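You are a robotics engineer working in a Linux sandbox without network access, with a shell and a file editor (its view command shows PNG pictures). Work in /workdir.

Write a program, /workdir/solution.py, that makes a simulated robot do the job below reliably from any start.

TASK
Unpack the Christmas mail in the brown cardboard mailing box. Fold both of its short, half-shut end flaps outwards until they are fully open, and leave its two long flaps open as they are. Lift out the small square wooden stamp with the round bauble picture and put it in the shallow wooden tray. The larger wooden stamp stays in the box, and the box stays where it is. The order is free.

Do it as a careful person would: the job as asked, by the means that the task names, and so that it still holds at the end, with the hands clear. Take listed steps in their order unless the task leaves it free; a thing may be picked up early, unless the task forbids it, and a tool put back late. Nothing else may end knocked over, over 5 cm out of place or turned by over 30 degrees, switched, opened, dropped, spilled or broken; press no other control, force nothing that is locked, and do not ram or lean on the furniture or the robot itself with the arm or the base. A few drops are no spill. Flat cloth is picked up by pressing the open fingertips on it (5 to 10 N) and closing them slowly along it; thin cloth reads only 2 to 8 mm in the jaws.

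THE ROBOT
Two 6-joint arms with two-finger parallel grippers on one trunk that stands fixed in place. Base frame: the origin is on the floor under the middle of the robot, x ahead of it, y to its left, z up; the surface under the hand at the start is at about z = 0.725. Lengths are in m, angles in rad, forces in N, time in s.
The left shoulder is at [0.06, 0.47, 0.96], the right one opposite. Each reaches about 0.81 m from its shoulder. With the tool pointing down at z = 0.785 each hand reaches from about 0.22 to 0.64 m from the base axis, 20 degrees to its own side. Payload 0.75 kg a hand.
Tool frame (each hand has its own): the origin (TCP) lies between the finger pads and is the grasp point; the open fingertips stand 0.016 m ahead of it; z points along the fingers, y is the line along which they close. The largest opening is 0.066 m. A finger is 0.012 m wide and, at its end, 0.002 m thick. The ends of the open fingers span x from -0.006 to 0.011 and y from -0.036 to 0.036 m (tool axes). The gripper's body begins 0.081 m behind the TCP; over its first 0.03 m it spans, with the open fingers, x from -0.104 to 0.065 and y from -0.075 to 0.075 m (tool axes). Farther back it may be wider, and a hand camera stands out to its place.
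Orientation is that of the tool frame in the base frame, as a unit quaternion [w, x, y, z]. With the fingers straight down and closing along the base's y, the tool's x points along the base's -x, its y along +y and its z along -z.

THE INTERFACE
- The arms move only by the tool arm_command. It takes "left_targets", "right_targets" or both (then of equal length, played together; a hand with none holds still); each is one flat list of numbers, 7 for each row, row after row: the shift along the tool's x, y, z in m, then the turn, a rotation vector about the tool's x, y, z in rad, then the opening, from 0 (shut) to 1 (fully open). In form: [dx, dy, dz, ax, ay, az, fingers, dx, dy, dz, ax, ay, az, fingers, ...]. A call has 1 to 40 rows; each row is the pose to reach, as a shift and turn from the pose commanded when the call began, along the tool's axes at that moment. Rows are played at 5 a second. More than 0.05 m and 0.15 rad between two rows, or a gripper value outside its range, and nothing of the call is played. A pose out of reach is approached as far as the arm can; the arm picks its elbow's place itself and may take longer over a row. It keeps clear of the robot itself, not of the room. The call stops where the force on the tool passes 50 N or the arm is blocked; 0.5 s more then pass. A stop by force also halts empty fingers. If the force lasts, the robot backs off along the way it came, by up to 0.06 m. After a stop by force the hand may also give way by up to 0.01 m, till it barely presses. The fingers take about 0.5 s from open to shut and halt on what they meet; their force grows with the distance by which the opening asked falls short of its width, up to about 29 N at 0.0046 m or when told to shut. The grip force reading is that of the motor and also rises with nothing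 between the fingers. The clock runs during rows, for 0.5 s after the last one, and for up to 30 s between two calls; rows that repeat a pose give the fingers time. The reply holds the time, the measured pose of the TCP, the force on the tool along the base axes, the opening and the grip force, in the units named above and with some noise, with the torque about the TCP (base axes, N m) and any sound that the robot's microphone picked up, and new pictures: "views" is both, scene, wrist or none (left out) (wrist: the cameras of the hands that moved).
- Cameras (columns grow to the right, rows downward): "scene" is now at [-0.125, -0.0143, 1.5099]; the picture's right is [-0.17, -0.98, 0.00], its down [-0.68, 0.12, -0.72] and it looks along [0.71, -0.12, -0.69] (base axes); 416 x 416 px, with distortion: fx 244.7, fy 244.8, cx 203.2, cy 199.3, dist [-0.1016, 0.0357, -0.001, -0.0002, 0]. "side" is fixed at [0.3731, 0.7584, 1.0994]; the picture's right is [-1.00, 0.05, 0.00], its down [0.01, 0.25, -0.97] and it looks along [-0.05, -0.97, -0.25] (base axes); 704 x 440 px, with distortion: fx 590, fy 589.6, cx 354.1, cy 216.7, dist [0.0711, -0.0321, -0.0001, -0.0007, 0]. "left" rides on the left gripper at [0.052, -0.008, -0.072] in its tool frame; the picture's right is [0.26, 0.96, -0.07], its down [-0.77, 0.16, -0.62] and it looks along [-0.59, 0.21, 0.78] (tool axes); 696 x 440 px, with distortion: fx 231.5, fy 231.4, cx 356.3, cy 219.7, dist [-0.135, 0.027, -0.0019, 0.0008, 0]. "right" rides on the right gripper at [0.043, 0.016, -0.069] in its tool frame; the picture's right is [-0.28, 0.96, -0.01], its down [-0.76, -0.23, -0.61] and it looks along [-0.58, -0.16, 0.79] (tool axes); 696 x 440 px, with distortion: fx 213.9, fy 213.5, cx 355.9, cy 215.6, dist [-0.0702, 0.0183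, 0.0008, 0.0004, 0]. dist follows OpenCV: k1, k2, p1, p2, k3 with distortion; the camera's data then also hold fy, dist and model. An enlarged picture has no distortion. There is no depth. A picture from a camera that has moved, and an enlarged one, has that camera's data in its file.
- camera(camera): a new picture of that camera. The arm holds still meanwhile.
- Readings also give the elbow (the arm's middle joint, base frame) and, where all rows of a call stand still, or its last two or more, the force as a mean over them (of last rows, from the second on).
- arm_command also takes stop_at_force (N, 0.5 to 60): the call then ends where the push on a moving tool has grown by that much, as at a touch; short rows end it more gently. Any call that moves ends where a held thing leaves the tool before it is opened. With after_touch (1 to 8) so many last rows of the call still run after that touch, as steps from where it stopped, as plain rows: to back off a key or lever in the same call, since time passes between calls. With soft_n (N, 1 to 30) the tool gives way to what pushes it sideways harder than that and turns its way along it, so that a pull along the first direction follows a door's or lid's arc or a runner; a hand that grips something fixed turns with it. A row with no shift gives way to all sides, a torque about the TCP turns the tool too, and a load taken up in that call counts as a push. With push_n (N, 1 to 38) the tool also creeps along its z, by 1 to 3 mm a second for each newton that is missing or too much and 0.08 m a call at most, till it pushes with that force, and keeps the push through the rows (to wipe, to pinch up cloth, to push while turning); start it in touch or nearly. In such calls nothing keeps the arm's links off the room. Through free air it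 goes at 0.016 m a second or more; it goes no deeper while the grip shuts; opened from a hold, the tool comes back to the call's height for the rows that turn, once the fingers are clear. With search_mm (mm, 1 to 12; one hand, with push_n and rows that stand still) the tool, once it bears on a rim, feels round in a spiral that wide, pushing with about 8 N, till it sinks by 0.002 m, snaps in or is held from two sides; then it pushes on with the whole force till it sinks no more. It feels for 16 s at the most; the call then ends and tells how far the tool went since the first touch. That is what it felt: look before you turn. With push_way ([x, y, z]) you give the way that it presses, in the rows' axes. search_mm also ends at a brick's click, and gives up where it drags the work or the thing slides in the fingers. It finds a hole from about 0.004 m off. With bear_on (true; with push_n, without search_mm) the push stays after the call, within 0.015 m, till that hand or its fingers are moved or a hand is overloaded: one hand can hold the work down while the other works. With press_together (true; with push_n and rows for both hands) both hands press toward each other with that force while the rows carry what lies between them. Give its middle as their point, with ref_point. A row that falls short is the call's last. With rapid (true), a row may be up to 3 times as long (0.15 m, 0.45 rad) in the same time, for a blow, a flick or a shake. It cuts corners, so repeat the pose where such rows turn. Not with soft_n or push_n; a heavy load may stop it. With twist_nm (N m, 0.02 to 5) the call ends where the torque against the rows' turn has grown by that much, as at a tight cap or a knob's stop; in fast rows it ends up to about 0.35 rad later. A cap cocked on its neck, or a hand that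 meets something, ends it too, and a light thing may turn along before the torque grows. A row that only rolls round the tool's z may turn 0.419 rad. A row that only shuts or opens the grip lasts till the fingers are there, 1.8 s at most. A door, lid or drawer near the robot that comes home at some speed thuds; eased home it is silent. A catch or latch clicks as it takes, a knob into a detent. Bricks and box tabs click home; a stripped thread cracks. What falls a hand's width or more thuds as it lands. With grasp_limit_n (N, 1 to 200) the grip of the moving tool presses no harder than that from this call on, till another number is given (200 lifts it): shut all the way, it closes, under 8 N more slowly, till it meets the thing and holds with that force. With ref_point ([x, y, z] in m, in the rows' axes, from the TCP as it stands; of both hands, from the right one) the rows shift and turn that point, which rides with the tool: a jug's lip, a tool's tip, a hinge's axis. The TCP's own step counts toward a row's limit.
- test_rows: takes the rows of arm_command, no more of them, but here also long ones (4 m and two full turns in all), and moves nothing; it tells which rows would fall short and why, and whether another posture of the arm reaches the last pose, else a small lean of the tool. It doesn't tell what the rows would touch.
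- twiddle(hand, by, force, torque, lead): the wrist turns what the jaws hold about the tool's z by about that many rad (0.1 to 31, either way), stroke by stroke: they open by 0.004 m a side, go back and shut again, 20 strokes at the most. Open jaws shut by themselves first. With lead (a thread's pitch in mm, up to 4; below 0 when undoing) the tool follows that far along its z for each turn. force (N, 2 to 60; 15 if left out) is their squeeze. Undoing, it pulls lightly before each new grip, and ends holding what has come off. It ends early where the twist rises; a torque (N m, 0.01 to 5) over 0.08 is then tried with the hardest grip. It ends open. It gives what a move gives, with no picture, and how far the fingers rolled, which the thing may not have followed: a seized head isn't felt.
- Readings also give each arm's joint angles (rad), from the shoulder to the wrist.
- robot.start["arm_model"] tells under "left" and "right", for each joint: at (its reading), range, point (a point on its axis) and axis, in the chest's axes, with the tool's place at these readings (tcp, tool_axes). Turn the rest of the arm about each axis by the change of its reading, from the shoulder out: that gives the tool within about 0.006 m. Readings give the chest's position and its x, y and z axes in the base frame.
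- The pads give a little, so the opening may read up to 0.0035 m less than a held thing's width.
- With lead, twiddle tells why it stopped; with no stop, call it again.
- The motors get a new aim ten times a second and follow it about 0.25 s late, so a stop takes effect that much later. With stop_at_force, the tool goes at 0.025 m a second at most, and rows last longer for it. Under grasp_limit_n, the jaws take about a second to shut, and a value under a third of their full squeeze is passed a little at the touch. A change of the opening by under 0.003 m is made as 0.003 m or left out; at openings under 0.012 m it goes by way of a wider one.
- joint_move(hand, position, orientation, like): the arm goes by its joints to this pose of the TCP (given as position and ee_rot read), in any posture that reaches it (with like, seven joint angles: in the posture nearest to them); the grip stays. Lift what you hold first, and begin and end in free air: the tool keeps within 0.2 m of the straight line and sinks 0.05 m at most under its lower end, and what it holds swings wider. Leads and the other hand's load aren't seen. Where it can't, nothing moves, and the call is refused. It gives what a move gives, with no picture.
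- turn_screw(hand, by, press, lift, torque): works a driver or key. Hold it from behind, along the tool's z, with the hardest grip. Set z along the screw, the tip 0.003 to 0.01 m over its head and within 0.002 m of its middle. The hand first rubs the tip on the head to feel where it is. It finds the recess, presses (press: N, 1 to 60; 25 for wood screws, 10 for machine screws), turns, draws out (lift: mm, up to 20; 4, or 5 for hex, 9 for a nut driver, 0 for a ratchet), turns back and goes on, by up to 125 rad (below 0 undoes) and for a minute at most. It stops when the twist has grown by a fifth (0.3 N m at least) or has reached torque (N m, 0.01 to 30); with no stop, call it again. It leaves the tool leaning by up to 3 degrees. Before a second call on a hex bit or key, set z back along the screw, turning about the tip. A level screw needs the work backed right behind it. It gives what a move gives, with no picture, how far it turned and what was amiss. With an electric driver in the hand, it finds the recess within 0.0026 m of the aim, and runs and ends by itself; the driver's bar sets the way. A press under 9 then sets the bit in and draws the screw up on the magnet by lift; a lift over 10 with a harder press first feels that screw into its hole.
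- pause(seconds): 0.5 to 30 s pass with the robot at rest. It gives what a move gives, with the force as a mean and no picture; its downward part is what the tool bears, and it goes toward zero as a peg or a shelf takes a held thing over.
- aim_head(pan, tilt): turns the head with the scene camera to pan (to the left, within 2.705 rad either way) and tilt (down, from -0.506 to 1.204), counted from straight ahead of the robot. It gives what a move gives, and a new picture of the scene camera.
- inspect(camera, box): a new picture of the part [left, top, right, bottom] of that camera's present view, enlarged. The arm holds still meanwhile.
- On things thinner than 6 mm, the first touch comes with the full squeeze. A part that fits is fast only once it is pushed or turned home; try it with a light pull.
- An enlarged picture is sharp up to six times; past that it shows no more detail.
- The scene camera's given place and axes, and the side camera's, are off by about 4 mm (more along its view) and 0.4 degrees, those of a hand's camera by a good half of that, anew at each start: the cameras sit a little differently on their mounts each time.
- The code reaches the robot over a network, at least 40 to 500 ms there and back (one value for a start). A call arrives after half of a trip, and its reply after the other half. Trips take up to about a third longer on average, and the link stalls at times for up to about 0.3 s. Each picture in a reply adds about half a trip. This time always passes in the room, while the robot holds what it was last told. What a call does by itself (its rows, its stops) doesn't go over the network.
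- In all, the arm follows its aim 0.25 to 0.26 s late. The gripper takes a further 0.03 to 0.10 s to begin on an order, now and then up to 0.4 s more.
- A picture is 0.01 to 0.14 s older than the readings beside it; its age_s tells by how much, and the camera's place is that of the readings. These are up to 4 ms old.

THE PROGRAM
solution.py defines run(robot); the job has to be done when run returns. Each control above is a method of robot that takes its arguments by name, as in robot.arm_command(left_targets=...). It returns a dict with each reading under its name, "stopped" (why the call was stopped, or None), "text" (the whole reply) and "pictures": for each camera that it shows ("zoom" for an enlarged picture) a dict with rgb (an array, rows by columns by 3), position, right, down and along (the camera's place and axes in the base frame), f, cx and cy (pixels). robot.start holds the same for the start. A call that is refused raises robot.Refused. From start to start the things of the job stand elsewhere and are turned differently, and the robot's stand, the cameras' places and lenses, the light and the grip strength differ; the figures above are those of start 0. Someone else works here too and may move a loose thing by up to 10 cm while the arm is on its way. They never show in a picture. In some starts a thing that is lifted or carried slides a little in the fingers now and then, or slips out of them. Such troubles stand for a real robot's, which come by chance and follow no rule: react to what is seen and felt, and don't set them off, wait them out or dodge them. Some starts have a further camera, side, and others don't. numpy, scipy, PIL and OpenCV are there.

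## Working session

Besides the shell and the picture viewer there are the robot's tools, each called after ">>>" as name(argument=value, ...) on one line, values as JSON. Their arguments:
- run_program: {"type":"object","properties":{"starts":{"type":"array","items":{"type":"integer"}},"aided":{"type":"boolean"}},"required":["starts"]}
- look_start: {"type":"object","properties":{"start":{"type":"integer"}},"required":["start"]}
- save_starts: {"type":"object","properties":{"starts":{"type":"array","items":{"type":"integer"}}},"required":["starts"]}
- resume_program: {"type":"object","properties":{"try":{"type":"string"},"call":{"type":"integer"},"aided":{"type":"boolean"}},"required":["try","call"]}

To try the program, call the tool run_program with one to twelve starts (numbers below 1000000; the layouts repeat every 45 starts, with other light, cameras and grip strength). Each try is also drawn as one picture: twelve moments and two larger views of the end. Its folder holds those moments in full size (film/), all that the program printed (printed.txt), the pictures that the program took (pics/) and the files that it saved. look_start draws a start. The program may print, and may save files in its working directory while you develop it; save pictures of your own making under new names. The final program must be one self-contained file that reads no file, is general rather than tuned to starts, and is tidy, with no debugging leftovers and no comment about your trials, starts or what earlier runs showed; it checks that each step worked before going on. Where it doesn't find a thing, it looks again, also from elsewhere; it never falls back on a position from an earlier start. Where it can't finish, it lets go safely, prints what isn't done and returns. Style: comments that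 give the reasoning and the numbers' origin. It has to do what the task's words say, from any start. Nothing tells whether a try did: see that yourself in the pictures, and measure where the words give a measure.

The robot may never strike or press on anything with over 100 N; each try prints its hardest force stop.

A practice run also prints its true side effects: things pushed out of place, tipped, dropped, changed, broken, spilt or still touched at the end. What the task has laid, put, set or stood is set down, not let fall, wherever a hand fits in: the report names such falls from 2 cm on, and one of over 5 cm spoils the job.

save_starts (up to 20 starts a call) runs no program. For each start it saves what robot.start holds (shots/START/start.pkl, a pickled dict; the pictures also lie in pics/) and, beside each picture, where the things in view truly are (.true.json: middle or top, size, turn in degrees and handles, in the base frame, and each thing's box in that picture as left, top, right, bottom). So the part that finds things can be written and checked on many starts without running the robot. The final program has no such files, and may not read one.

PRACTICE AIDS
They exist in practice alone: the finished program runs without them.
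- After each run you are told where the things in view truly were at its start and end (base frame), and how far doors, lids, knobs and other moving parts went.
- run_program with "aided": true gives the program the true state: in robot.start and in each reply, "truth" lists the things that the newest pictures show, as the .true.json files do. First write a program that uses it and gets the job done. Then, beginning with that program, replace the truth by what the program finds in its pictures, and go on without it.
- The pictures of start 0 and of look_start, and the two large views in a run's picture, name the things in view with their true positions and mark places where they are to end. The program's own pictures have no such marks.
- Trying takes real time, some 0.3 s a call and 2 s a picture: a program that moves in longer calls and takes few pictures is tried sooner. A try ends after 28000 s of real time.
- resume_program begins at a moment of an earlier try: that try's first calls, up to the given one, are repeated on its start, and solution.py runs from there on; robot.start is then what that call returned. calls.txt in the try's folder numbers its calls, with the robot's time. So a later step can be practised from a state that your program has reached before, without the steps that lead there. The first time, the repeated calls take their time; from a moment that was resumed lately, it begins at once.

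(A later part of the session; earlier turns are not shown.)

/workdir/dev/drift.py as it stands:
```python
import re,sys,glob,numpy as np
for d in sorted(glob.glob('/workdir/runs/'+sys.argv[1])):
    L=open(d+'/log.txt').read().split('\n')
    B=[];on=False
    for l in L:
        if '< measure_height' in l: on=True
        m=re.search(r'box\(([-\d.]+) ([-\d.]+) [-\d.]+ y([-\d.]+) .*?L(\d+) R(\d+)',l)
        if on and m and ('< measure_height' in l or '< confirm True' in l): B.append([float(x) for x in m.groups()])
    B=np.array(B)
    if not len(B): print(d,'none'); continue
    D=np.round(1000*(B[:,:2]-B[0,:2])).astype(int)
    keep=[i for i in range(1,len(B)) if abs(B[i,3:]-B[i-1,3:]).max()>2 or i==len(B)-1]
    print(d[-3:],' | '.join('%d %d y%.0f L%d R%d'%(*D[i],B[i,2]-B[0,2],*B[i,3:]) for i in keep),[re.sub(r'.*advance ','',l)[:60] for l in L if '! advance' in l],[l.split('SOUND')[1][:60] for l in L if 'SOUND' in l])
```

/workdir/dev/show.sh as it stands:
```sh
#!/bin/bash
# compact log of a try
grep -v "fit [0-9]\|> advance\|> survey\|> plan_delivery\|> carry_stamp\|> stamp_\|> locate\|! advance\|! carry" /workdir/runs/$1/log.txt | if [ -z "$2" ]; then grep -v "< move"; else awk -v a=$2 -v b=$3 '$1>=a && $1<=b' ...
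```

>>> run_program(starts=[241,242,243,244,245,246,247,248,249,250,251,252])

```text
start 241: the program ran to its end; ended at 337 s after 140 calls; force stops 0; side effects: none; picture: runs/023_start241/film.png
truly, at the start (base frame, m): mailing box left flap middle [0.544, 0.286, 0.778], turned to 30.0 degrees (shut 0.0, open 112.0); mailing box right flap middle [0.51, 0.04, 0.778], turned to 30.0 degrees (shut 0.0, open 106.0); bauble stamp middle [0.527, 0.163, 0.739], turned -98.0 degrees; wooden stamp tray top [0.498, -0.174, 0.706], turned -68.0 degrees; mailing box front flap middle [0.462, 0.172, 0.792], turned to 116.0 degrees (shut 0.0, open 116.0); mailing box back flap middle [0.585, 0.155, 0.795], turned to 99.0 degrees (shut 0.0, open 99.0); mailing box middle [0.527, 0.163, 0.734], turned -98.0 degrees; gingerbread stamp middle [0.527, 0.163, 0.716], turned -98.0 degrees; snowflake stamp middle [0.505, -0.07, 0.718], turned -75.0 degrees; wooden stamp tray middle [0.498, -0.174, 0.714], turned -68.0 degrees; tree stamp middle [0.537, -0.149, 0.718], turned -73.0 degrees
truly, at the end (base frame, m): mailing box left flap middle [0.55, 0.323, 0.787], turned to 120.7 degrees (shut 0.0, open 112.0); mailing box right flap middle [0.506, 0.009, 0.785], turned to 126.2 degrees (shut 0.0, open 106.0); bauble stamp middle [0.494, -0.228, 0.718], turned -67.0 degrees; wooden stamp tray top [0.498, -0.174, 0.706], turned -68.0 degrees
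truly, parts that move: mailing box left flap turns from 0 (shut) to 112 (open) degrees: 30 at the start, 30 to 120.7 on the way, 120.7 at the end; mailing box right flap turns from 0 (shut) to 106 (open) degrees: 30 at the start, 29.8 to 126.2 on the way, 126.2 at the end; mailing box front flap turns from 0 (shut) to 116 (open) degrees: 116 at the start, 116 to 116.4 on the way, 116.4 at the end; mailing box back flap turns from 0 (shut) to 99 (open) degrees: 99 at the start, 99 to 99.1 on the way, 99.1 at the end
Done: both end flaps are open and the bauble stamp lies in the tray.

start 242: the program ran to its end; ended at 417 s after 177 calls; force stops 0; side effects: none; picture: runs/023_start242/film.png
truly, at the start (base frame, m): mailing box left flap middle [0.502, 0.276, 0.801], turned to 30.0 degrees (shut 0.0, open 112.0); mailing box right flap middle [0.509, 0.024, 0.801], turned to 30.0 degrees (shut 0.0, open 106.0); bauble stamp middle [0.506, 0.15, 0.759], turned -88.0 degrees; wooden stamp tray top [0.43, -0.211, 0.728], turned 118.0 degrees; mailing box front flap middle [0.439, 0.148, 0.816], turned to 116.0 degrees (shut 0.0, open 116.0); mailing box back flap middle [0.565, 0.152, 0.819], turned to 99.0 degrees (shut 0.0, open 99.0); mailing box middle [0.506, 0.15, 0.757], turned -88.0 degrees; gingerbread stamp middle [0.504, 0.138, 0.737], turned -87.0 degrees; star stamp middle [0.349, -0.17, 0.739], turned 123.0 degrees; tree stamp middle [0.394, -0.242, 0.739], turned 114.0 degrees; wooden stamp tray middle [0.43, -0.211, 0.737], turned 118.0 degrees; snowflake stamp middle [0.434, -0.316, 0.739], turned 112.0 degrees
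truly, at the end (base frame, m): mailing box left flap middle [0.506, 0.307, 0.81], turned to 119.3 degrees (shut 0.0, open 112.0); mailing box right flap middle [0.508, -0.012, 0.81], turned to 121.1 degrees (shut 0.0, open 106.0); bauble stamp middle [0.474, -0.186, 0.739], turned 142.0 degrees; wooden stamp tray top [0.43, -0.211, 0.728], turned 118.0 degrees; snowflake stamp middle [0.434, -0.316, 0.739], turned 112.0 degrees
truly, parts that move: mailing box left flap turns from 0 (shut) to 112 (open) degrees: 30 at the start, 30 to 119.3 on the way, 119.3 at the end; mailing box right flap turns from 0 (shut) to 106 (open) degrees: 30 at the start, 29.8 to 121.1 on the way, 121.1 at the end; mailing box front flap turns from 0 (shut) to 116 (open) degrees: 116 at the start, 116 to 116.4 on the way, 116.4 at the end; mailing box back flap turns from 0 (shut) to 99 (open) degrees: 99 at the start, 99 to 99.2 on the way, 99.2 at the end
Broke off: the right arm stopped in row 18 (right hand): the held thing left the tool; the commanded pose is now the measured one
Done: both end flaps are open and the bauble stamp lies in the tray.

start 243: the program ran to its end; ended at 353 s after 139 calls; force stops 0; side effects: none; picture: runs/023_start243/film.png
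truly, at the start (base frame, m): mailing box left flap middle [0.552, 0.287, 0.895], turned to 30.0 degrees (shut 0.0, open 112.0); mailing box right flap middle [0.541, 0.0, 0.895], turned to 30.0 degrees (shut 0.0, open 106.0); bauble stamp middle [0.547, 0.144, 0.848], turned -92.0 degrees; wooden stamp tray top [0.422, -0.214, 0.814], turned 96.0 degrees; star stamp middle [0.358, -0.135, 0.826], turned 101.0 degrees; tree stamp middle [0.373, -0.23, 0.826], turned 92.0 degrees; wooden stamp tray middle [0.422, -0.214, 0.822], turned 96.0 degrees; mailing box front flap middle [0.471, 0.147, 0.912], turned to 116.0 degrees (shut 0.0, open 116.0); snowflake stamp middle [0.384, -0.325, 0.826], turned 90.0 degrees; mailing box middle [0.547, 0.144, 0.846], turned -92.0 degrees; gingerbread stamp middle [0.547, 0.144, 0.824], turned -92.0 degrees; mailing box back flap middle [0.614, 0.141, 0.915], turned to 99.0 degrees (shut 0.0, open 99.0)
truly, at the end (base frame, m): mailing box left flap middle [0.556, 0.328, 0.904], turned to 125.6 degrees (shut 0.0, open 112.0); mailing box right flap middle [0.543, -0.04, 0.904], turned to 124.6 degrees (shut 0.0, open 106.0); bauble stamp middle [0.475, -0.237, 0.826], turned -123.0 degrees; wooden stamp tray top [0.422, -0.214, 0.814], turned 96.0 degrees; snowflake stamp middle [0.384, -0.325, 0.826], turned 90.0 degrees; ink mixing tile middle [0.55, -0.593, 0.812], turned -39.0 degrees; tree stamp middle [0.374, -0.23, 0.826], turned 92.0 degrees; mailing box front flap middle [0.473, 0.146, 0.912], turned to 116.1 degrees (shut 0.0, open 116.0); wooden stamp tray middle [0.422, -0.214, 0.822], turned 96.0 degrees
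truly, parts that move: mailing box left flap turns from 0 (shut) to 112 (open) degrees: 30 at the start, 30 to 125.6 on the way, 125.6 at the end; mailing box right flap turns from 0 (shut) to 106 (open) degrees: 30 at the start, 29.9 to 124.6 on the way, 124.6 at the end; mailing box front flap turns from 0 (shut) to 116 (open) degrees: 116 at the start, 116 to 116.1 on the way, 116.1 at the end; mailing box back flap turns from 0 (shut) to 99 (open) degrees: 99 at the start, 99 to 99 on the way, 99 at the end
Done: both end flaps are open and the bauble stamp lies in the tray.

start 244: the program ran to its end; ended at 339 s after 140 calls; force stops 0; side effects: none; picture: runs/023_start244/film.png
truly, at the start (base frame, m): mailing box left flap middle [0.494, 0.32, 0.875], turned to 30.0 degrees (shut 0.0, open 112.0); mailing box right flap middle [0.519, 0.027, 0.875], turned to 30.0 degrees (shut 0.0, open 106.0); bauble stamp middle [0.506, 0.174, 0.832], turned -85.0 degrees; wooden stamp tray top [0.474, -0.214, 0.798], turned 142.0 degrees; star stamp middle [0.37, -0.208, 0.81], turned 147.0 degrees; mailing box front flap middle [0.429, 0.167, 0.892], turned to 116.0 degrees (shut 0.0, open 116.0); wooden stamp tray middle [0.474, -0.214, 0.806], turned 142.0 degrees; tree stamp middle [0.449, -0.263, 0.81], turned 138.0 degrees; mailing box middle [0.506, 0.174, 0.828], turned -85.0 degrees; gingerbread stamp middle [0.506, 0.174, 0.808], turned -85.0 degrees; mailing box back flap middle [0.575, 0.18, 0.895], turned to 99.0 degrees (shut 0.0, open 99.0); snowflake stamp middle [0.526, -0.322, 0.81], turned 135.0 degrees
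truly, at the end (base frame, m): mailing box left flap middle [0.504, 0.365, 0.885], turned to 120.1 degrees (shut 0.0, open 112.0); mailing box right flap middle [0.523, -0.011, 0.883], turned to 127.3 degrees (shut 0.0, open 106.0); bauble stamp middle [0.522, -0.196, 0.81], turned -115.0 degrees; wooden stamp tray top [0.474, -0.214, 0.798], turned 142.0 degrees; snowflake stamp middle [0.526, -0.322, 0.81], turned 135.0 degrees; tree stamp middle [0.45, -0.263, 0.81], turned 138.0 degrees; mailing box front flap middle [0.435, 0.175, 0.892], turned to 116.1 degrees (shut 0.0, open 116.0); star stamp middle [0.37, -0.207, 0.81], turned 147.0 degrees; ink mixing tile middle [0.629, -0.521, 0.796], turned -120.0 degrees
truly, parts that move: mailing box left flap turns from 0 (shut) to 112 (open) degrees: 30 at the start, 30 to 120.1 on the way, 120.1 at the end; mailing box right flap turns from 0 (shut) to 106 (open) degrees: 30 at the start, 29.9 to 127.3 on the way, 127.3 at the end; mailing box front flap turns from 0 (shut) to 116 (open) degrees: 116 at the start, 116 to 116.1 on the way, 116.1 at the end; mailing box back flap turns from 0 (shut) to 99 (open) degrees: 99 at the start, 99 to 99 on the way, 99 at the end
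Done: both end flaps are open and the bauble stamp lies in the tray.

start 245: the program ran to its end; ended at 317 s after 136 calls; force stops 0; side effects: none; picture: runs/023_start245/film.png
truly, at the start (base frame, m): mailing box left flap middle [0.524, 0.226, 0.873], turned to 30.0 degrees (shut 0.0, open 112.0); mailing box right flap middle [0.498, -0.081, 0.873], turned to 30.0 degrees (shut 0.0, open 106.0); bauble stamp middle [0.511, 0.073, 0.827], turned -95.0 degrees; wooden stamp tray top [0.398, -0.291, 0.792], turned 77.0 degrees; star stamp middle [0.363, -0.198, 0.805], turned 82.0 degrees; mailing box front flap middle [0.429, 0.08, 0.891], turned to 116.0 degrees (shut 0.0, open 116.0); tree stamp middle [0.347, -0.29, 0.805], turned 73.0 degrees; wooden stamp tray middle [0.398, -0.291, 0.801], turned 77.0 degrees; snowflake stamp middle [0.325, -0.38, 0.805], turned 70.0 degrees; mailing box back flap middle [0.583, 0.067, 0.894], turned to 99.0 degrees (shut 0.0, open 99.0); mailing box middle [0.511, 0.073, 0.823], turned -95.0 degrees; gingerbread stamp middle [0.511, 0.073, 0.802], turned -95.0 degrees
truly, at the end (base frame, m): mailing box left flap middle [0.527, 0.259, 0.884], turned to 120.3 degrees (shut 0.0, open 112.0); mailing box right flap middle [0.495, -0.135, 0.881], turned to 130.1 degrees (shut 0.0, open 106.0); bauble stamp middle [0.458, -0.251, 0.805], turned -62.0 degrees; wooden stamp tray top [0.398, -0.291, 0.792], turned 77.0 degrees; snowflake stamp middle [0.326, -0.38, 0.805], turned 70.0 degrees; ink mixing tile middle [0.519, -0.612, 0.789], turned -58.0 degrees; tree stamp middle [0.347, -0.29, 0.805], turned 73.0 degrees; wooden stamp tray middle [0.398, -0.291, 0.801], turned 77.0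 degrees; star stamp middle [0.363, -0.198, 0.805], turned 82.0 degrees
truly, parts that move: mailing box left flap turns from 0 (shut) to 112 (open) degrees: 30 at the start, 30 to 120.3 on the way, 120.3 at the end; mailing box right flap turns from 0 (shut) to 106 (open) degrees: 30 at the start, 29.8 to 130.1 on the way, 130.1 at the end; mailing box front flap turns from 0 (shut) to 116 (open) degrees: 116 at the start, 116 to 116.2 on the way, 116.2 at the end; mailing box back flap turns from 0 (shut) to 99 (open) degrees: 99 at the start, 99 to 99.1 on the way, 99.1 at the end
Done: both end flaps are open and the bauble stamp lies in the tray.

start 246: the program ran to its end; ended at 381 s after 142 calls; force stops 0; side effects: none; picture: runs/023_start246/film.png
truly, at the start (base frame, m): mailing box left flap middle [0.509, 0.243, 0.81], turned to 30.0 degrees (shut 0.0, open 112.0); mailing box right flap middle [0.485, -0.032, 0.81], turned to 30.0 degrees (shut 0.0, open 106.0); bauble stamp middle [0.497, 0.106, 0.768], turned -95.0 degrees; wooden stamp tray top [0.434, -0.247, 0.734], turned 173.0 degrees; mailing box front flap middle [0.424, 0.112, 0.826], turned to 116.0 degrees (shut 0.0, open 116.0); mailing box back flap middle [0.562, 0.1, 0.829], turned to 99.0 degrees (shut 0.0, open 99.0); star stamp middle [0.346, -0.29, 0.746], turned 178.0 degrees; wooden stamp tray middle [0.434, -0.247, 0.741], turned 173.0 degrees; mailing box middle [0.497, 0.106, 0.764], turned -95.0 degrees; gingerbread stamp middle [0.497, 0.106, 0.744], turned -95.0 degrees; tree stamp middle [0.438, -0.296, 0.746], turned 169.0 degrees; snowflake stamp middle [0.53, -0.307, 0.746], turned 167.0 degrees
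truly, at the end (base frame, m): mailing box left flap middle [0.512, 0.278, 0.82], turned to 120.7 degrees (shut 0.0, open 112.0); mailing box right flap middle [0.49, -0.071, 0.82], turned to 120.3 degrees (shut 0.0, open 106.0); bauble stamp middle [0.364, -0.212, 0.746], turned 115.0 degrees; wooden stamp tray top [0.434, -0.247, 0.734], turned 173.0 degrees; star stamp middle [0.346, -0.29, 0.746], turned 178.0 degrees; ink mixing tile middle [0.525, -0.511, 0.732], turned -60.0 degrees; tree stamp middle [0.438, -0.296, 0.746], turned 169.0 degrees
truly, parts that move: mailing box left flap turns from 0 (shut) to 112 (open) degrees: 30 at the start, 30 to 120.7 on the way, 120.7 at the end; mailing box right flap turns from 0 (shut) to 106 (open) degrees: 30 at the start, 29.9 to 121.4 on the way, 120.3 at the end; mailing box front flap turns from 0 (shut) to 116 (open) degrees: 116 at the start, 116 to 116.1 on the way, 116.1 at the end; mailing box back flap turns from 0 (shut) to 99 (open) degrees: 99 at the start, 99 to 99.1 on the way, 99.1 at the end
Done: both end flaps are open and the bauble stamp lies in the tray.

start 247: the program ran to its end; ended at 349 s after 137 calls; force stops 0; side effects: none; picture: runs/023_start247/film.png
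truly, at the start (base frame, m): mailing box left flap middle [0.517, 0.266, 0.877], turned to 30.0 degrees (shut 0.0, open 112.0); mailing box right flap middle [0.547, -0.025, 0.877], turned to 30.0 degrees (shut 0.0, open 106.0); bauble stamp middle [0.532, 0.12, 0.832], turned -84.0 degrees; wooden stamp tray top [0.474, -0.373, 0.796], turned -81.0 degrees; mailing box front flap middle [0.455, 0.112, 0.894], turned to 116.0 degrees (shut 0.0, open 116.0); mailing box back flap middle [0.6, 0.128, 0.897], turned to 99.0 degrees (shut 0.0, open 99.0); mailing box middle [0.532, 0.12, 0.828], turned -84.0 degrees; gingerbread stamp middle [0.532, 0.12, 0.807], turned -84.0 degrees; snowflake stamp middle [0.504, -0.254, 0.808], turned -87.0 degrees; wooden stamp tray middle [0.474, -0.373, 0.804], turned -81.0 degrees; tree stamp middle [0.521, -0.354, 0.808], turned -85.0 degrees; star stamp middle [0.542, -0.454, 0.808], turned -76.0 degrees
truly, at the end (base frame, m): mailing box left flap middle [0.52, 0.307, 0.887], turned to 121.3 degrees (shut 0.0, open 112.0); mailing box right flap middle [0.549, -0.066, 0.887], turned to 122.5 degrees (shut 0.0, open 106.0); bauble stamp middle [0.448, -0.426, 0.808], turned 128.0 degrees; wooden stamp tray top [0.474, -0.373, 0.796], turned -81.0 degrees; wooden stamp tray middle [0.474, -0.373, 0.804], turned -81.0 degrees; star stamp middle [0.542, -0.454, 0.808], turned -76.0 degrees; tree stamp middle [0.521, -0.354, 0.808], turned -85.0 degrees; snowflake stamp middle [0.504, -0.254, 0.808], turned -87.0 degrees
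truly, parts that move: mailing box left flap turns from 0 (shut) to 112 (open) degrees: 30 at the start, 30 to 121.9 on the way, 121.3 at the end; mailing box right flap turns from 0 (shut) to 106 (open) degrees: 30 at the start, 29.8 to 122.5 on the way, 122.5 at the end; mailing box front flap turns from 0 (shut) to 116 (open) degrees: 116 at the start, 116 to 116.4 on the way, 116.4 at the end; mailing box back flap turns from 0 (shut) to 99 (open) degrees: 99 at the start, 99 to 99.1 on the way, 99.1 at the end
Done: both end flaps are open and the bauble stamp lies in the tray.

start 248: the program ran to its end; ended at 308 s after 132 calls; force stops 0; side effects: none; picture: runs/023_start248/film.png
truly, at the start (base frame, m): mailing box left flap middle [0.496, 0.226, 0.797], turned to 30.0 degrees (shut 0.0, open 112.0); mailing box right flap middle [0.525, -0.028, 0.797], turned to 30.0 degrees (shut 0.0, open 106.0); bauble stamp middle [0.511, 0.099, 0.756], turned -83.0 degrees; wooden stamp tray top [0.493, -0.301, 0.723], turned 21.0 degrees; mailing box front flap middle [0.443, 0.091, 0.812], turned to 116.0 degrees (shut 0.0, open 116.0); mailing box back flap middle [0.57, 0.106, 0.815], turned to 99.0 degrees (shut 0.0, open 99.0); mailing box middle [0.511, 0.099, 0.752], turned -83.0 degrees; gingerbread stamp middle [0.511, 0.099, 0.733], turned -83.0 degrees; snowflake stamp middle [0.395, -0.291, 0.735], turned 14.0 degrees; tree stamp middle [0.469, -0.262, 0.735], turned 17.0 degrees; star stamp middle [0.541, -0.23, 0.735], turned 26.0 degrees
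truly, at the end (base frame, m): mailing box left flap middle [0.492, 0.261, 0.806], turned to 120.5 degrees (shut 0.0, open 112.0); mailing box right flap middle [0.529, -0.062, 0.805], turned to 125.5 degrees (shut 0.0, open 106.0); bauble stamp middle [0.516, -0.337, 0.735], turned -142.0 degrees; wooden stamp tray top [0.493, -0.301, 0.723], turned 21.0 degrees; snowflake stamp middle [0.395, -0.291, 0.735], turned 14.0 degrees
truly, parts that move: mailing box left flap turns from 0 (shut) to 112 (open) degrees: 30 at the start, 30 to 120.5 on the way, 120.5 at the end; mailing box right flap turns from 0 (shut) to 106 (open) degrees: 30 at the start, 29.8 to 125.5 on the way, 125.5 at the end; mailing box front flap turns from 0 (shut) to 116 (open) degrees: 116 at the start, 116 to 116.3 on the way, 116.3 at the end; mailing box back flap turns from 0 (shut) to 99 (open) degrees: 99 at the start, 99 to 99.1 on the way, 99.1 at the end
Done: both end flaps are open and the bauble stamp lies in the tray.

start 249: the program ran to its end; ended at 337 s after 138 calls; force stops 0; side effects: none; picture: runs/023_start249/film.png
truly, at the start (base frame, m): mailing box left flap middle [0.547, 0.258, 0.893], turned to 30.0 degrees (shut 0.0, open 112.0); mailing box right flap middle [0.509, -0.051, 0.893], turned to 30.0 degrees (shut 0.0, open 106.0); bauble stamp middle [0.528, 0.104, 0.85], turned -97.0 degrees; wooden stamp tray top [0.521, -0.315, 0.814], turned 97.0 degrees; mailing box front flap middle [0.446, 0.113, 0.91], turned to 116.0 degrees (shut 0.0, open 116.0); star stamp middle [0.449, -0.235, 0.827], turned 102.0 degrees; mailing box middle [0.528, 0.104, 0.844], turned -97.0 degrees; gingerbread stamp middle [0.528,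 0.104, 0.824], turned -97.0 degrees; mailing box back flap middle [0.601, 0.095, 0.913], turned to 99.0 degrees (shut 0.0, open 99.0); tree stamp middle [0.467, -0.333, 0.827], turned 93.0 degrees; wooden stamp tray middle [0.521, -0.315, 0.823], turned 97.0 degrees; snowflake stamp middle [0.48, -0.431, 0.827], turned 91.0 degrees
truly, at the end (base frame, m): mailing box left flap middle [0.551, 0.298, 0.904], turned to 119.9 degrees (shut 0.0, open 112.0); mailing box right flap middle [0.503, -0.094, 0.904], turned to 119.8 degrees (shut 0.0, open 106.0); bauble stamp middle [0.57, -0.265, 0.827], turned -128.0 degrees; wooden stamp tray top [0.521, -0.315, 0.814], turned 97.0 degrees; snowflake stamp middle [0.48, -0.431, 0.827], turned 91.0 degrees; tree stamp middle [0.468, -0.333, 0.827], turned 93.0 degrees; ink mixing tile middle [0.565, -0.625, 0.811], turned -82.0 degrees; wooden stamp tray middle [0.521, -0.315, 0.823], turned 97.0 degrees; star stamp middle [0.449, -0.235, 0.827], turned 102.0 degrees
truly, parts that move: mailing box left flap turns from 0 (shut) to 112 (open) degrees: 30 at the start, 30 to 119.9 on the way, 119.9 at the end; mailing box right flap turns from 0 (shut) to 106 (open) degrees: 30 at the start, 29.8 to 119.8 on the way, 119.8 at the end; mailing box front flap turns from 0 (shut) to 116 (open) degrees: 116 at the start, 116 to 116.1 on the way, 116.1 at the end; mailing box back flap turns from 0 (shut) to 99 (open) degrees: 99 at the start, 99 to 99.1 on the way, 99.1 at the end
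Done: both end flaps are open and the bauble stamp lies in the tray.

start 250: the program ran to its end; ended at 354 s after 149 calls; force stops 0; side effects: none; picture: runs/023_start250/film.png
truly, at the start (base frame, m): mailing box left flap middle [0.5, 0.266, 0.915], turned to 30.0 degrees (shut 0.0, open 112.0); mailing box right flap middle [0.499, -0.046, 0.915], turned to 30.0 degrees (shut 0.0, open 106.0); bauble stamp middle [0.499, 0.11, 0.864], turned -90.0 degrees; wooden stamp tray top [0.517, -0.274, 0.825], turned 139.0 degrees; mailing box front flap middle [0.417, 0.111, 0.933], turned to 116.0 degrees (shut 0.0, open 116.0); star stamp middle [0.417, -0.264, 0.839], turned 144.0 degrees; postal scale tare button middle [0.52, 0.826, 0.84], slid to -0.0 (shut 0.0, open 0.002); mailing box middle [0.499, 0.11, 0.861], turned -90.0 degrees; mailing box back flap middle [0.573, 0.11, 0.936], turned to 99.0 degrees (shut 0.0, open 99.0); gingerbread stamp middle [0.499, 0.11, 0.837], turned -90.0 degrees; wooden stamp tray middle [0.517, -0.274, 0.834], turned 139.0 degrees; tree stamp middle [0.492, -0.32, 0.839], turned 135.0 degrees; postal scale middle [0.605, 0.895, 0.829], turned -84.0 degrees
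truly, at the end (base frame, m): mailing box left flap middle [0.502, 0.31, 0.924], turned to 125.6 degrees (shut 0.0, open 112.0); mailing box right flap middle [0.492, -0.089, 0.925], turned to 122.4 degrees (shut 0.0, open 106.0); bauble stamp middle [0.549, -0.24, 0.839], turned -28.0 degrees; wooden stamp tray top [0.518, -0.274, 0.825], turned 139.0 degrees; tree stamp middle [0.492, -0.32, 0.839], turned 135.0 degrees; star stamp middle [0.418, -0.263, 0.839], turned 144.0 degrees; snowflake stamp middle [0.563, -0.381, 0.839], turned 133.0 degrees; wooden stamp tray middle [0.518, -0.274, 0.834], turned 139.0 degrees; mailing box front flap middle [0.414, 0.112, 0.933], turned to 116.4 degrees (shut 0.0, open 116.0)
truly, parts that move: mailing box left flap turns from 0 (shut) to 112 (open) degrees: 30 at the start, 30 to 125.6 on the way, 125.6 at the end; mailing box right flap turns from 0 (shut) to 106 (open) degrees: 30 at the start, 29.7 to 122.4 on the way, 122.4 at the end; mailing box front flap turns from 0 (shut) to 116 (open) degrees: 116 at the start, 116 to 116.4 on the way, 116.4 at the end; postal scale tare button slides from 0 (shut) to 2 (open) mm: -0 at the start, -0 to -0 on the way, -0 at the end; mailing box back flap turns from 0 (shut) to 99 (open) degrees: 99 at the start, 99 to 99.1 on the way, 99.1 at the end
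Broke off: the stamp is no longer where it was
Done: both end flaps are open and the bauble stamp lies in the tray.

start 251: the program ran to its end; ended at 443 s after 193 calls; force stops 0; side effects: none; picture: runs/023_start251/film.png
truly, at the start (base frame, m): mailing box left flap middle [0.553, 0.315, 0.882], turned to 30.0 degrees (shut 0.0, open 112.0); mailing box right flap middle [0.544, 0.031, 0.882], turned to 30.0 degrees (shut 0.0, open 106.0); bauble stamp middle [0.548, 0.173, 0.84], turned -92.0 degrees; wooden stamp tray top [0.478, -0.277, 0.805], turned 4.0 degrees; snowflake stamp middle [0.364, -0.23, 0.817], turned -3.0 degrees; tree stamp middle [0.463, -0.223, 0.817], turned 0.0 degrees; mailing box front flap middle [0.473, 0.175, 0.898], turned to 116.0 degrees (shut 0.0, open 116.0); wooden stamp tray middle [0.478, -0.277, 0.812], turned 4.0 degrees; star stamp middle [0.562, -0.211, 0.817], turned 9.0 degrees; mailing box middle [0.548, 0.173, 0.835], turned -92.0 degrees; gingerbread stamp middle [0.548, 0.173, 0.815], turned -92.0 degrees; mailing box back flap middle [0.615, 0.171, 0.901], turned to 99.0 degrees (shut 0.0, open 99.0)
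truly, at the end (base frame, m): mailing box left flap middle [0.554, 0.354, 0.891], turned to 121.7 degrees (shut 0.0, open 112.0); mailing box right flap middle [0.543, -0.008, 0.891], turned to 123.4 degrees (shut 0.0, open 106.0); bauble stamp middle [0.563, -0.317, 0.817], turned -122.0 degrees; wooden stamp tray top [0.478, -0.277, 0.805], turned 4.0 degrees; ink mixing tile middle [0.549, -0.548, 0.802], turned -113.0 degrees; snowflake stamp middle [0.364, -0.23, 0.817], turned -3.0 degrees; wooden stamp tray middle [0.478, -0.277, 0.812], turned 4.0 degrees; mailing box front flap middle [0.473, 0.176, 0.898], turned to 116.4 degrees (shut 0.0, open 116.0); tree stamp middle [0.463, -0.223, 0.817], turned 0.0 degrees
truly, parts that move: mailing box left flap turns from 0 (shut) to 112 (open) degrees: 30 at the start, 30 to 121.7 on the way, 121.7 at the end; mailing box right flap turns from 0 (shut) to 106 (open) degrees: 30 at the start, 29.8 to 123.4 on the way, 123.4 at the end; mailing box front flap turns from 0 (shut) to 116 (open) degrees: 116 at the start, 116 to 116.4 on the way, 116.4 at the end; mailing box back flap turns from 0 (shut) to 99 (open) degrees: 99 at the start, 99 to 99.1 on the way, 99.1 at the end
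Done: both end flaps are open and the bauble stamp lies in the tray.

start 252: the program ran to its end; ended at 380 s after 141 calls; force stops 0; side effects: none; picture: runs/023_start252/film.png
truly, at the start (base frame, m): mailing box left flap middle [0.467, 0.324, 0.879], turned to 30.0 degrees (shut 0.0, open 112.0); mailing box right flap middle [0.446, 0.038, 0.879], turned to 30.0 degrees (shut 0.0, open 106.0); bauble stamp middle [0.457, 0.181, 0.83], turned -94.0 degrees; wooden stamp tray top [0.397, -0.253, 0.794], turned 110.0 degrees; mailing box front flap middle [0.381, 0.187, 0.896], turned to 116.0 degrees (shut 0.0, open 116.0); star stamp middle [0.314, -0.191, 0.807], turned 115.0 degrees; mailing box back flap middle [0.524, 0.177, 0.898], turned to 99.0 degrees (shut 0.0, open 99.0); mailing box middle [0.457, 0.181, 0.828], turned -94.0 degrees; gingerbread stamp middle [0.457, 0.181, 0.805], turned -94.0 degrees; wooden stamp tray middle [0.397, -0.253, 0.802], turned 110.0 degrees; tree stamp middle [0.353, -0.281, 0.807], turned 106.0 degrees; snowflake stamp middle [0.388, -0.374, 0.807], turned 104.0 degrees
truly, at the end (base frame, m): mailing box left flap middle [0.487, 0.356, 0.889], turned to 118.9 degrees (shut 0.0, open 112.0); mailing box right flap middle [0.445, -0.005, 0.889], turned to 120.1 degrees (shut 0.0, open 106.0); bauble stamp middle [0.406, -0.195, 0.807], turned 175.0 degrees; wooden stamp tray top [0.398, -0.253, 0.794], turned 110.0 degrees; snowflake stamp middle [0.388, -0.374, 0.807], turned 104.0 degrees; tree stamp middle [0.354, -0.281, 0.807], turned 106.0 degrees; mailing box front flap middle [0.39, 0.185, 0.896], turned to 116.5 degrees (shut 0.0, open 116.0); wooden stamp tray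 middle [0.398, -0.253, 0.802], turned 110.0 degrees; ink mixing tile middle [0.61, -0.568, 0.791], turned -48.0 degrees; star stamp middle [0.314, -0.191, 0.807], turned 115.0 degrees
truly, parts that move: mailing box left flap turns from 0 (shut) to 112 (open) degrees: 30 at the start, 30 to 121.9 on the way, 118.9 at the end; mailing box right flap turns from 0 (shut) to 106 (open) degrees: 30 at the start, 29.9 to 120.1 on the way, 120.1 at the end; mailing box front flap turns from 0 (shut) to 116 (open) degrees: 116 at the start, 116 to 116.5 on the way, 116.5 at the end; mailing box back flap turns from 0 (shut) to 99 (open) degrees: 99 at the start, 99 to 99.1 on the way, 99.1 at the end
Done: both end flaps are open and the bauble stamp lies in the tray.
```

```bash
cd /workdir/dev; python3 drift.py '023*'; ./show.sh 023_start251; ./show.sh 023_start250 | tail -42; ./show.sh 023_start242 | tail -40
```

```text
241 0 -1 y-0 L124 R31 | 0 -1 y-0 L124 R67 | 1 4 y-0 L124 R127 | 1 4 y-0 L124 R127 [] []
242 3 -6 y-1 L122 R30 | 3 -6 y-1 L122 R59 | 3 -5 y-1 L122 R84 | 1 -2 y-1 L122 R122 | 1 -2 y-1 L122 R122 ["Slip('the right arm stopped in row 18 (right hand): the held"] []
243 0 0 y0 L130 R30 | 1 0 y0 L130 R60 | 3 0 y0 L131 R126 | 3 0 y0 L131 R126 [] []
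244 0 0 y0 L123 R30 | 0 -1 y0 L123 R57 | 6 5 y-2 L123 R128 | 6 5 y-2 L123 R128 [] []
245 0 -12 y0 L123 R30 | 0 -12 y0 L123 R78 | 0 -9 y0 L123 R132 | 0 -9 y0 L123 R131 [] []
246 0 0 y0 L123 R30 | 0 0 y0 L124 R59 | 4 -2 y1 L123 R121 | 4 -2 y1 L123 R121 [] []
247 5 -3 y-1 L123 R30 | 5 -3 y-1 L123 R79 | 3 1 y-2 L123 R123 | 3 1 y-2 L123 R123 [] []
248 0 0 y0 L122 R32 | 0 0 y0 L122 R77 | 0 2 y0 L121 R126 | 0 2 y0 L121 R126 [] []
249 -2 -4 y0 L125 R28 | -2 -4 y0 L125 R79 | -1 -2 y0 L125 R121 | -1 -2 y0 L125 R121 [] []
250 2 -5 y0 L130 R29 | 2 -5 y0 L130 R75 | -2 -1 y-1 L130 R124 | -2 -1 y-1 L130 R124 ["Trouble('the stamp is no longer where it was')"] []
251 0 -2 y-0 L125 R29 | 0 -2 y-0 L126 R59 | 0 0 y0 L126 R0 | 0 1 y0 L126 R106 | 0 1 y0 L126 R124 | 0 1 y0 L125 R124 [] []
252 9 -6 y-3 L122 R29 | 9 -7 y-3 L123 R67 | 9 -6 y-3 L123 R121 | 9 -6 y-3 L123 R121 [] []
 2 > search_table . 0.000
 6 < confirm True 0.93 0.81 box(0.605 0.180 0.749 y-2.1 0.361 0.138 0.075 L29 R30 F115 B100)tray(0.527 -0.305 y-86.5 0.358 0.233 0.020) 3s
 6 < search_table True 6s
 6 > measure_height .
 15 < measure_height box(0.552 0.167 0.803 y-2.1 0.334 0.126 0.072 L29 R30 F117 B99)off(4 -3 4|1.0 -0.3 0.7) 32s
 15 > open_flap . left
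 15 < flap plan(left 0.0134 [0.558 0.284 0.912] z[ 0.022 0.58 -0.814] ) 0s
 16 > check_unmoved . box(0.552 0.167 0.803 y-2.1 0.334 0.126 0.072 L29 R30 F117 B99)
 17 UNMOVED Box 0.95 367
 19 < look off(6 -5 5|0.8 -1.2 0.7) 3s
 27 < grip left width 0.0043 at [0.558 0.302 0.905] 2s
 32 < grip left width 0.0661 at [0.56 0.354 0.906] 1s
 37 < confirm True 0.94 0.83 box(0.552 0.165 0.803 y-2.2 0.334 0.126 0.072 L125 R29 F117 B99)tray(0.480 -0.283 y-86.6 0.332 0.216 0.019) 2s
 37 > open_flap . right
 37 < flap plan(left -0.0412 [0.569 0.05 0.913] z[ 0.252 -0.628 -0.736] ) 1s
 38 > check_unmoved . box(0.552 0.165 0.803 y-2.2 0.334 0.126 0.072 L125 R29 F117 B99)
 39 UNMOVED Box 0.95 338
 41 < look off(0 -4 2|0.4 -0.2 0.3) 3s
 49 < grip left width 0.0041 at [0.57 0.032 0.902] 2s
 51 < grip left width 0.0661 at [0.566 0.023 0.904] 1s
 56 < confirm True 0.93 0.82 box(0.552 0.165 0.803 y-2.2 0.334 0.126 0.072 L126 R59 F117 B99)tray(0.480 -0.283 y-86.5 0.332 0.216 0.019) 2s
 56 > open_flap . right
 56 < flap plan(left -0.0365 [0.527 0.015 0.919] z[ 0.526 -0.124 -0.842] ) 0s
 57 > check_unmoved . box(0.552 0.165 0.803 y-2.2 0.334 0.126 0.072 L126 R59 F117 B99)
 58 UNMOVED Box 0.76 332
 60 < look off(3 -4 4|-0.0 -1.0 0.5) 5s
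 65 < grip left width 0.0046 at [0.525 0.011 0.908] 2s
 67 < grip left width 0.0661 at [0.527 0.013 0.909] 2s
 72 < confirm True 0.90 0.83 box(0.552 0.167 0.803 y-2.1 0.334 0.126 0.072 L126 R0 F117 B99)tray(0.480 -0.283 y-86.6 0.332 0.216 0.019) 4s
 72 > open_flap . right
 72 < flap plan(left -0.0601 [0.56 0.065 0.889] z[ 0.111 -0.763 -0.637] ) 0s
 73 > check_unmoved . box(0.552 0.167 0.803 y-2.1 0.334 0.126 0.072 L126 R0 F117 B99)
 74 UNMOVED Box 0.89 330
 76 < look off(-0 -13 2|2.0 0.7 1.3) 5s
 86 < confirm True 0.85 0.83 box(0.552 0.168 0.803 y-2.1 0.334 0.126 0.072 L125 R0 F117 B99)tray(0.480 -0.283 y-86.5 0.332 0.216 0.019) 4s
 86 > open_flap . right
 86 < flap plan(left -0.0600 [0.56 0.065 0.889] z[ 0.111 -0.763 -0.637] ) 0s
 87 > check_unmoved . box(0.552 0.168 0.803 y-2.1 0.334 0.126 0.072 L125 R0 F117 B99)
 88 UNMOVED Box 0.85 329
 90 < look off(6 -13 -2|1.4 1.7 0.7) 7s
100 < confirm True 0.85 0.83 box(0.552 0.168 0.803 y-2.1 0.334 0.126 0.072 L125 R0 F117 B99)tray(0.480 -0.283 y-86.6 0.332 0.216 0.019) 2s
100 > open_flap . right
100 < flap plan(left -0.0601 [0.56 0.065 0.889] z[ 0.111 -0.763 -0.637] ) 0s
101 > check_unmoved . box(0.552 0.168 0.803 y-2.1 0.334 0.126 0.072 L125 R0 F117 B99)
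102 UNMOVED Box 0.85 329
104 < look off(4 -3 4|1.0 -0.3 0.7) 2s
114 < confirm True 0.90 0.81 box(0.552 0.168 0.803 y-2.1 0.334 0.126 0.072 L126 R106 F117 B99)tray(0.480 -0.283 y-86.6 0.332 0.216 0.019) 2s
114 > open_flap . right
114 < flap plan(right 0.0144 [ 0.545 -0.031 0.9 ] z[ 0.16 0.572 -0.804] ) 0s
114 > calibrate . right
120 < calibrate off(2 4 4|0.8 -2.0 0.9) 14s
121 > check_unmoved . box(0.552 0.168 0.803 y-2.1 0.334 0.126 0.072 L126 R106 F117 B99)
122 UNMOVED Box 0.90 356
124 < look off(1 -2 7|0.4 -3.0 -0.4) 3s
129 < grip right width 0.0041 at [ 0.546 -0.019 0.906] 2s
131 < grip right width 0.0661 at [ 0.544 -0.02 0.907] 1s
136 < confirm True 0.90 0.88 box(0.552 0.168 0.803 y-2.1 0.334 0.126 0.072 L126 R124 F117 B99)tray(0.476 -0.281 y-86.5 0.326 0.212 0.025) 2s
143 < stamp_in_box Stamp(0.551 0.168 0.857 y-2.1 s0.0500) 7s
143 < locate_stamp Stamp(0.551 0.168 0.857 y-2.1 s0.0500) 7s
143 < plan_delivery plan(left 0.0194 [0.346 0.002 0.826] z[ 0. 0. -1.] ) 0s
143 > pick . plan(left 0.0189 [0.551 0.168 0.857] z[ 0. 0. -1.] [-0.037 0. 0. 0. 0. 0.016])
144 > check_unmoved . box(0.552 0.168 0.803 y-2.1 0.334 0.126 0.072 L126 R124 F117 B99)
145 UNMOVED Box 0.91 351
147 < look off(5 -1 3|0.3 -0.1 0.6) 3s
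150 < sight_stamp Stamp(0.552 0.171 0.854 y-2.2 s0.0496) 0s
153 < grip left width 0.0490 at [0.553 0.171 0.854] 1s
153 > deliver . plan(left 0.0194 [0.346 0.002 0.826] z[ 0. 0. -1.] )
153 > bare_between . [0.552 0.169 0.855] [0.346 0.002 0.826]
153 < bare_between True 0s
153 < way_with . top 0.175 above table, safe 0.191 0s
156 > touch_down left
160 < touch_down [0.348 0.002 0.824] 6s
161 < grip left width 0.0647 at [0.348 0.001 0.824] 1s
163 < grip left width 0.0647 at [0.348 0.001 0.992] 1s
166 < confirm True 0.91 0.87 box(0.552 0.168 0.803 y-2.1 0.334 0.126 0.072 L125 R124 F117 B99)tray(0.477 -0.281 y-86.5 0.326 0.212 0.025) 2s
168 < stamp_outside Stamp(0.347 -0.000 0.826 y327.1 s0.0497) 0s
168 < locate_stamp Stamp(0.347 -0.000 0.826 y327.1 s0.0497) 0s
168 < plan_delivery plan(right -0.0035 [ 0.56 -0.316 0.832] z[ 0. 0. -1.] ) 2s
168 > pick . plan(right 0.0189 [ 0.347 -0. 0.826] z[ 0. 0. -1.] [-0.575 0. 0. 0. 0. 0.016])
169 > check_unmoved . box(0.552 0.168 0.803 y-2.1 0.334 0.126 0.072 L125 R124 F117 B99)
170 UNMOVED Box 0.84 308
172 < look off(2 5 2|1.2 -1.6 0.4) 4s
175 < sight_stamp Stamp(0.350 0.001 0.825 y326.9 s0.0500) 0s
178 < grip right width 0.0490 at [0.352 0.003 0.826] 1s
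178 > deliver . plan(right -0.0035 [ 0.56 -0.316 0.832] z[ 0. 0. -1.] )
178 > bare_between . [0.353 0.003 0.828] [ 0.56 -0.316 0.832]
178 < bare_between True 0s
178 < way_with [[[0.353 0.003 0.875] .] [[ 0.56 -0.316 0.875] .]] top 0.072 above table, safe 0.191 0s
179 > check_unmoved . tray(0.477 -0.281 y-86.5 0.326 0.212 0.025)
180 UNMOVED Tray 0.81 312
181 > touch_down right
185 < touch_down [ 0.566 -0.316 0.833] 7s
186 < grip right width 0.0647 at [ 0.566 -0.316 0.833] 1s
188 < grip right width 0.0647 at [ 0.566 -0.315 0.991] 1s
191 < confirm True 0.90 0.89 box(0.552 0.168 0.803 y-2.1 0.334 0.126 0.072 L125 R124 F117 B99)tray(0.477 -0.281 y-86.5 0.326 0.212 0.025) 2s
193 < stamp_outside Stamp(0.564 -0.323 0.832 y327.3 s0.0499) 1s
193 < locate_stamp Stamp(0.564 -0.323 0.832 y327.3 s0.0499) 1s
193 > clear_hands .
 91 < sight_stamp Stamp(0.490 0.108 0.873 y-1.7 s0.0519) 0s
 97 < grip left width 0.0520 at [0.491 0.109 0.872] 1s
 97 > deliver . plan(left 0.0112 [0.303 0.141 0.84 ] z[ 0.036 0.06 -0.998] )
 97 > bare_between . [0.49 0.11 0.873] [0.303 0.141 0.84 ]
 97 < bare_between True 0s
 97 < way_with . top 0.188 above table, safe 0.209 1s
100 > touch_down left
104 < touch_down [0.306 0.141 0.843] 6s
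105 < grip left width 0.0658 at [0.306 0.141 0.843] 2s
109 < confirm True 0.91 0.92 box(0.490 0.107 0.817 y-1.4 0.363 0.136 0.083 L130 R124 F116 B99)tray(0.512 -0.275 y49.2 0.311 0.200 0.020) 4s
111 < stamp_outside Stamp(0.307 0.142 0.840 y59.4 s0.0525) 1s
111 < locate_stamp Stamp(0.307 0.142 0.840 y59.4 s0.0525) 1s
111 < plan_delivery plan(right -0.0075 [ 0.548 -0.248 0.851] z[ 0.071 0.12 -0.99 ] ) 6s
111 > pick . plan(right 0.0127 [0.304 0.138 0.839] z[ 0.174 0.294 -0.94 ] [1.037 0.349 0. 0. 0. 0.016])
112 > check_unmoved . box(0.490 0.107 0.817 y-1.4 0.363 0.136 0.083 L130 R124 F116 B99)
113 UNMOVED Box 0.78 318
115 < look off(-2 -0 -7|-3.8 -5.5 2.9) 3s
118 ! sight_stamp Trouble('the stamp is no longer where it was')
118 ! pick Trouble('the stamp is no longer where it was')
122 < confirm True 0.91 0.93 box(0.490 0.107 0.817 y-1.4 0.363 0.136 0.083 L130 R124 F116 B99)tray(0.512 -0.275 y49.2 0.311 0.200 0.020) 3s
124 < stamp_outside Stamp(0.307 0.142 0.840 y59.5 s0.0524) 1s
124 < locate_stamp Stamp(0.307 0.142 0.840 y59.5 s0.0524) 1s
124 < plan_delivery plan(right -0.0091 [ 0.547 -0.25 0.851] z[ 0.14 0.238 -0.961] ) 2s
124 > pick . plan(right 0.0106 [0.303 0.136 0.839] z[ 0.238 0.405 -0.883] [1.039 0.489 0. 0. 0. 0.016])
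125 > check_unmoved . box(0.490 0.107 0.817 y-1.4 0.363 0.136 0.083 L130 R124 F116 B99)
126 UNMOVED Box 0.79 309
128 < look off(-2 -0 -7|-3.7 -5.5 2.9) 3s
131 < sight_stamp Stamp(0.310 0.142 0.840 y58.1 s0.0530) 0s
134 < grip right width 0.0520 at [0.306 0.135 0.838] 1s
134 > deliver . plan(right -0.0091 [ 0.547 -0.25 0.851] z[ 0.14 0.238 -0.961] )
134 > bare_between . [0.307 0.135 0.84 ] [ 0.547 -0.25 0.851]
134 < bare_between True 0s
134 < way_with . top 0.186 above table, safe 0.209 1s
136 > check_unmoved . tray(0.512 -0.275 y49.2 0.311 0.200 0.020)
137 UNMOVED Tray 0.89 281
138 > touch_down right
142 < touch_down [ 0.549 -0.248 0.854] 6s
143 < grip right width 0.0660 at [ 0.549 -0.248 0.853] 1s
147 < confirm True 0.91 0.93 box(0.490 0.107 0.817 y-1.4 0.363 0.136 0.083 L130 R124 F116 B99)tray(0.512 -0.275 y49.2 0.311 0.200 0.020) 2s
149 < stamp_outside Stamp(0.542 -0.239 0.846 y62.2 s0.0522) 1s
149 < locate_stamp Stamp(0.542 -0.239 0.846 y62.2 s0.0522) 1s
149 > clear_hands .
134 < stamp_outside Stamp(0.343 -0.001 0.751 y241.4 s0.0421) 1s
134 < locate_stamp Stamp(0.343 -0.001 0.751 y241.4 s0.0421) 1s
134 < plan_delivery plan(right -0.0063 [ 0.454 -0.169 0.757] z[ 0. 0. -1.] ) 3s
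134 > pick . plan(right 0.0190 [ 0.343 -0.001 0.751] z[ 0. 0. -1.] [-0.499 0. 0. 0. 0. 0.016])
135 > check_unmoved . box(0.508 0.150 0.728 y0.1 0.295 0.112 0.069 L122 R122 F116 B99)
136 UNMOVED Box 0.89 257
138 < look off(5 -1 4|-2.3 -0.9 2.8) 3s
141 < sight_stamp Stamp(0.346 -0.001 0.748 y239.7 s0.0422) 0s
144 < grip right width 0.0413 at [ 0.345 -0.001 0.749] 1s
144 > deliver . plan(right -0.0063 [ 0.454 -0.169 0.757] z[ 0. 0. -1.] )
144 > bare_between . [ 0.339 -0.002 0.753] [ 0.454 -0.169 0.757]
144 < bare_between True 0s
144 < way_with [[[ 0.339 -0.002 0.8 ] .] [[ 0.454 -0.169 0.8 ] .]] top 0.072 above table, safe 0.181 0s
145 ! move Slip('the right arm stopped in row 18 (right hand): the held thing left the tool; the commanded pose is now the measured one')
145 ! deliver Slip('the right arm stopped in row 18 (right hand): the held thing left the tool; the commanded pose is now the measured one')
147 < grip right width 0.0659 at [ 0.436 -0.143 0.914] 1s
150 < confirm True 0.91 0.95 box(0.508 0.150 0.728 y0.1 0.295 0.112 0.069 L122 R122 F116 B99)tray(0.428 -0.208 y28.2 0.276 0.180 0.027) 2s
152 < stamp_outside Stamp(0.409 -0.104 0.757 y262.1 s0.0421) 1s
152 < locate_stamp Stamp(0.409 -0.104 0.757 y262.1 s0.0421) 1s
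152 < plan_delivery plan(right -0.0066 [ 0.463 -0.199 0.757] z[ 0.043 0.055 -0.998] ) 3s
152 > pick . plan(right -0.0035 [ 0.408 -0.111 0.757] z[ 0.01 0.069 -0.998] [ 1.434 0.07 -0.006 0. 0. 0.016])
153 > check_unmoved . box(0.508 0.150 0.728 y0.1 0.295 0.112 0.069 L122 R122 F116 B99)
154 UNMOVED Box 0.91 307
156 < look off(3 1 7|-2.3 -0.3 3.2) 2s
159 < sight_stamp Stamp(0.412 -0.106 0.758 y261.7 s0.0424) 0s
162 < grip right width 0.0417 at [ 0.409 -0.113 0.757] 1s
162 > deliver . plan(right -0.0066 [ 0.463 -0.199 0.757] z[ 0.043 0.055 -0.998] )
162 > bare_between . [ 0.406 -0.116 0.757] [ 0.463 -0.199 0.757]
162 < bare_between True 0s
162 < way_with [[[ 0.406 -0.116 0.8 ] .] [[ 0.463 -0.199 0.8 ] .]] top 0.072 above table, safe 0.181 0s
163 > check_unmoved . tray(0.428 -0.208 y28.2 0.276 0.180 0.027)
164 UNMOVED Tray 0.86 246
165 > touch_down right
169 < touch_down [ 0.466 -0.196 0.758] 7s
170 < grip right width 0.0573 at [ 0.467 -0.195 0.758] 1s
172 < grip right width 0.0655 at [ 0.467 -0.195 0.907] 1s
175 < confirm True 0.91 0.92 box(0.508 0.150 0.728 y0.1 0.295 0.112 0.069 L122 R122 F116 B99)tray(0.428 -0.208 y28.3 0.276 0.180 0.027) 2s
177 < stamp_outside Stamp(0.471 -0.183 0.757 y232.3 s0.0424) 1s
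177 < locate_stamp Stamp(0.471 -0.183 0.757 y232.3 s0.0424) 1s
177 > clear_hands .
```

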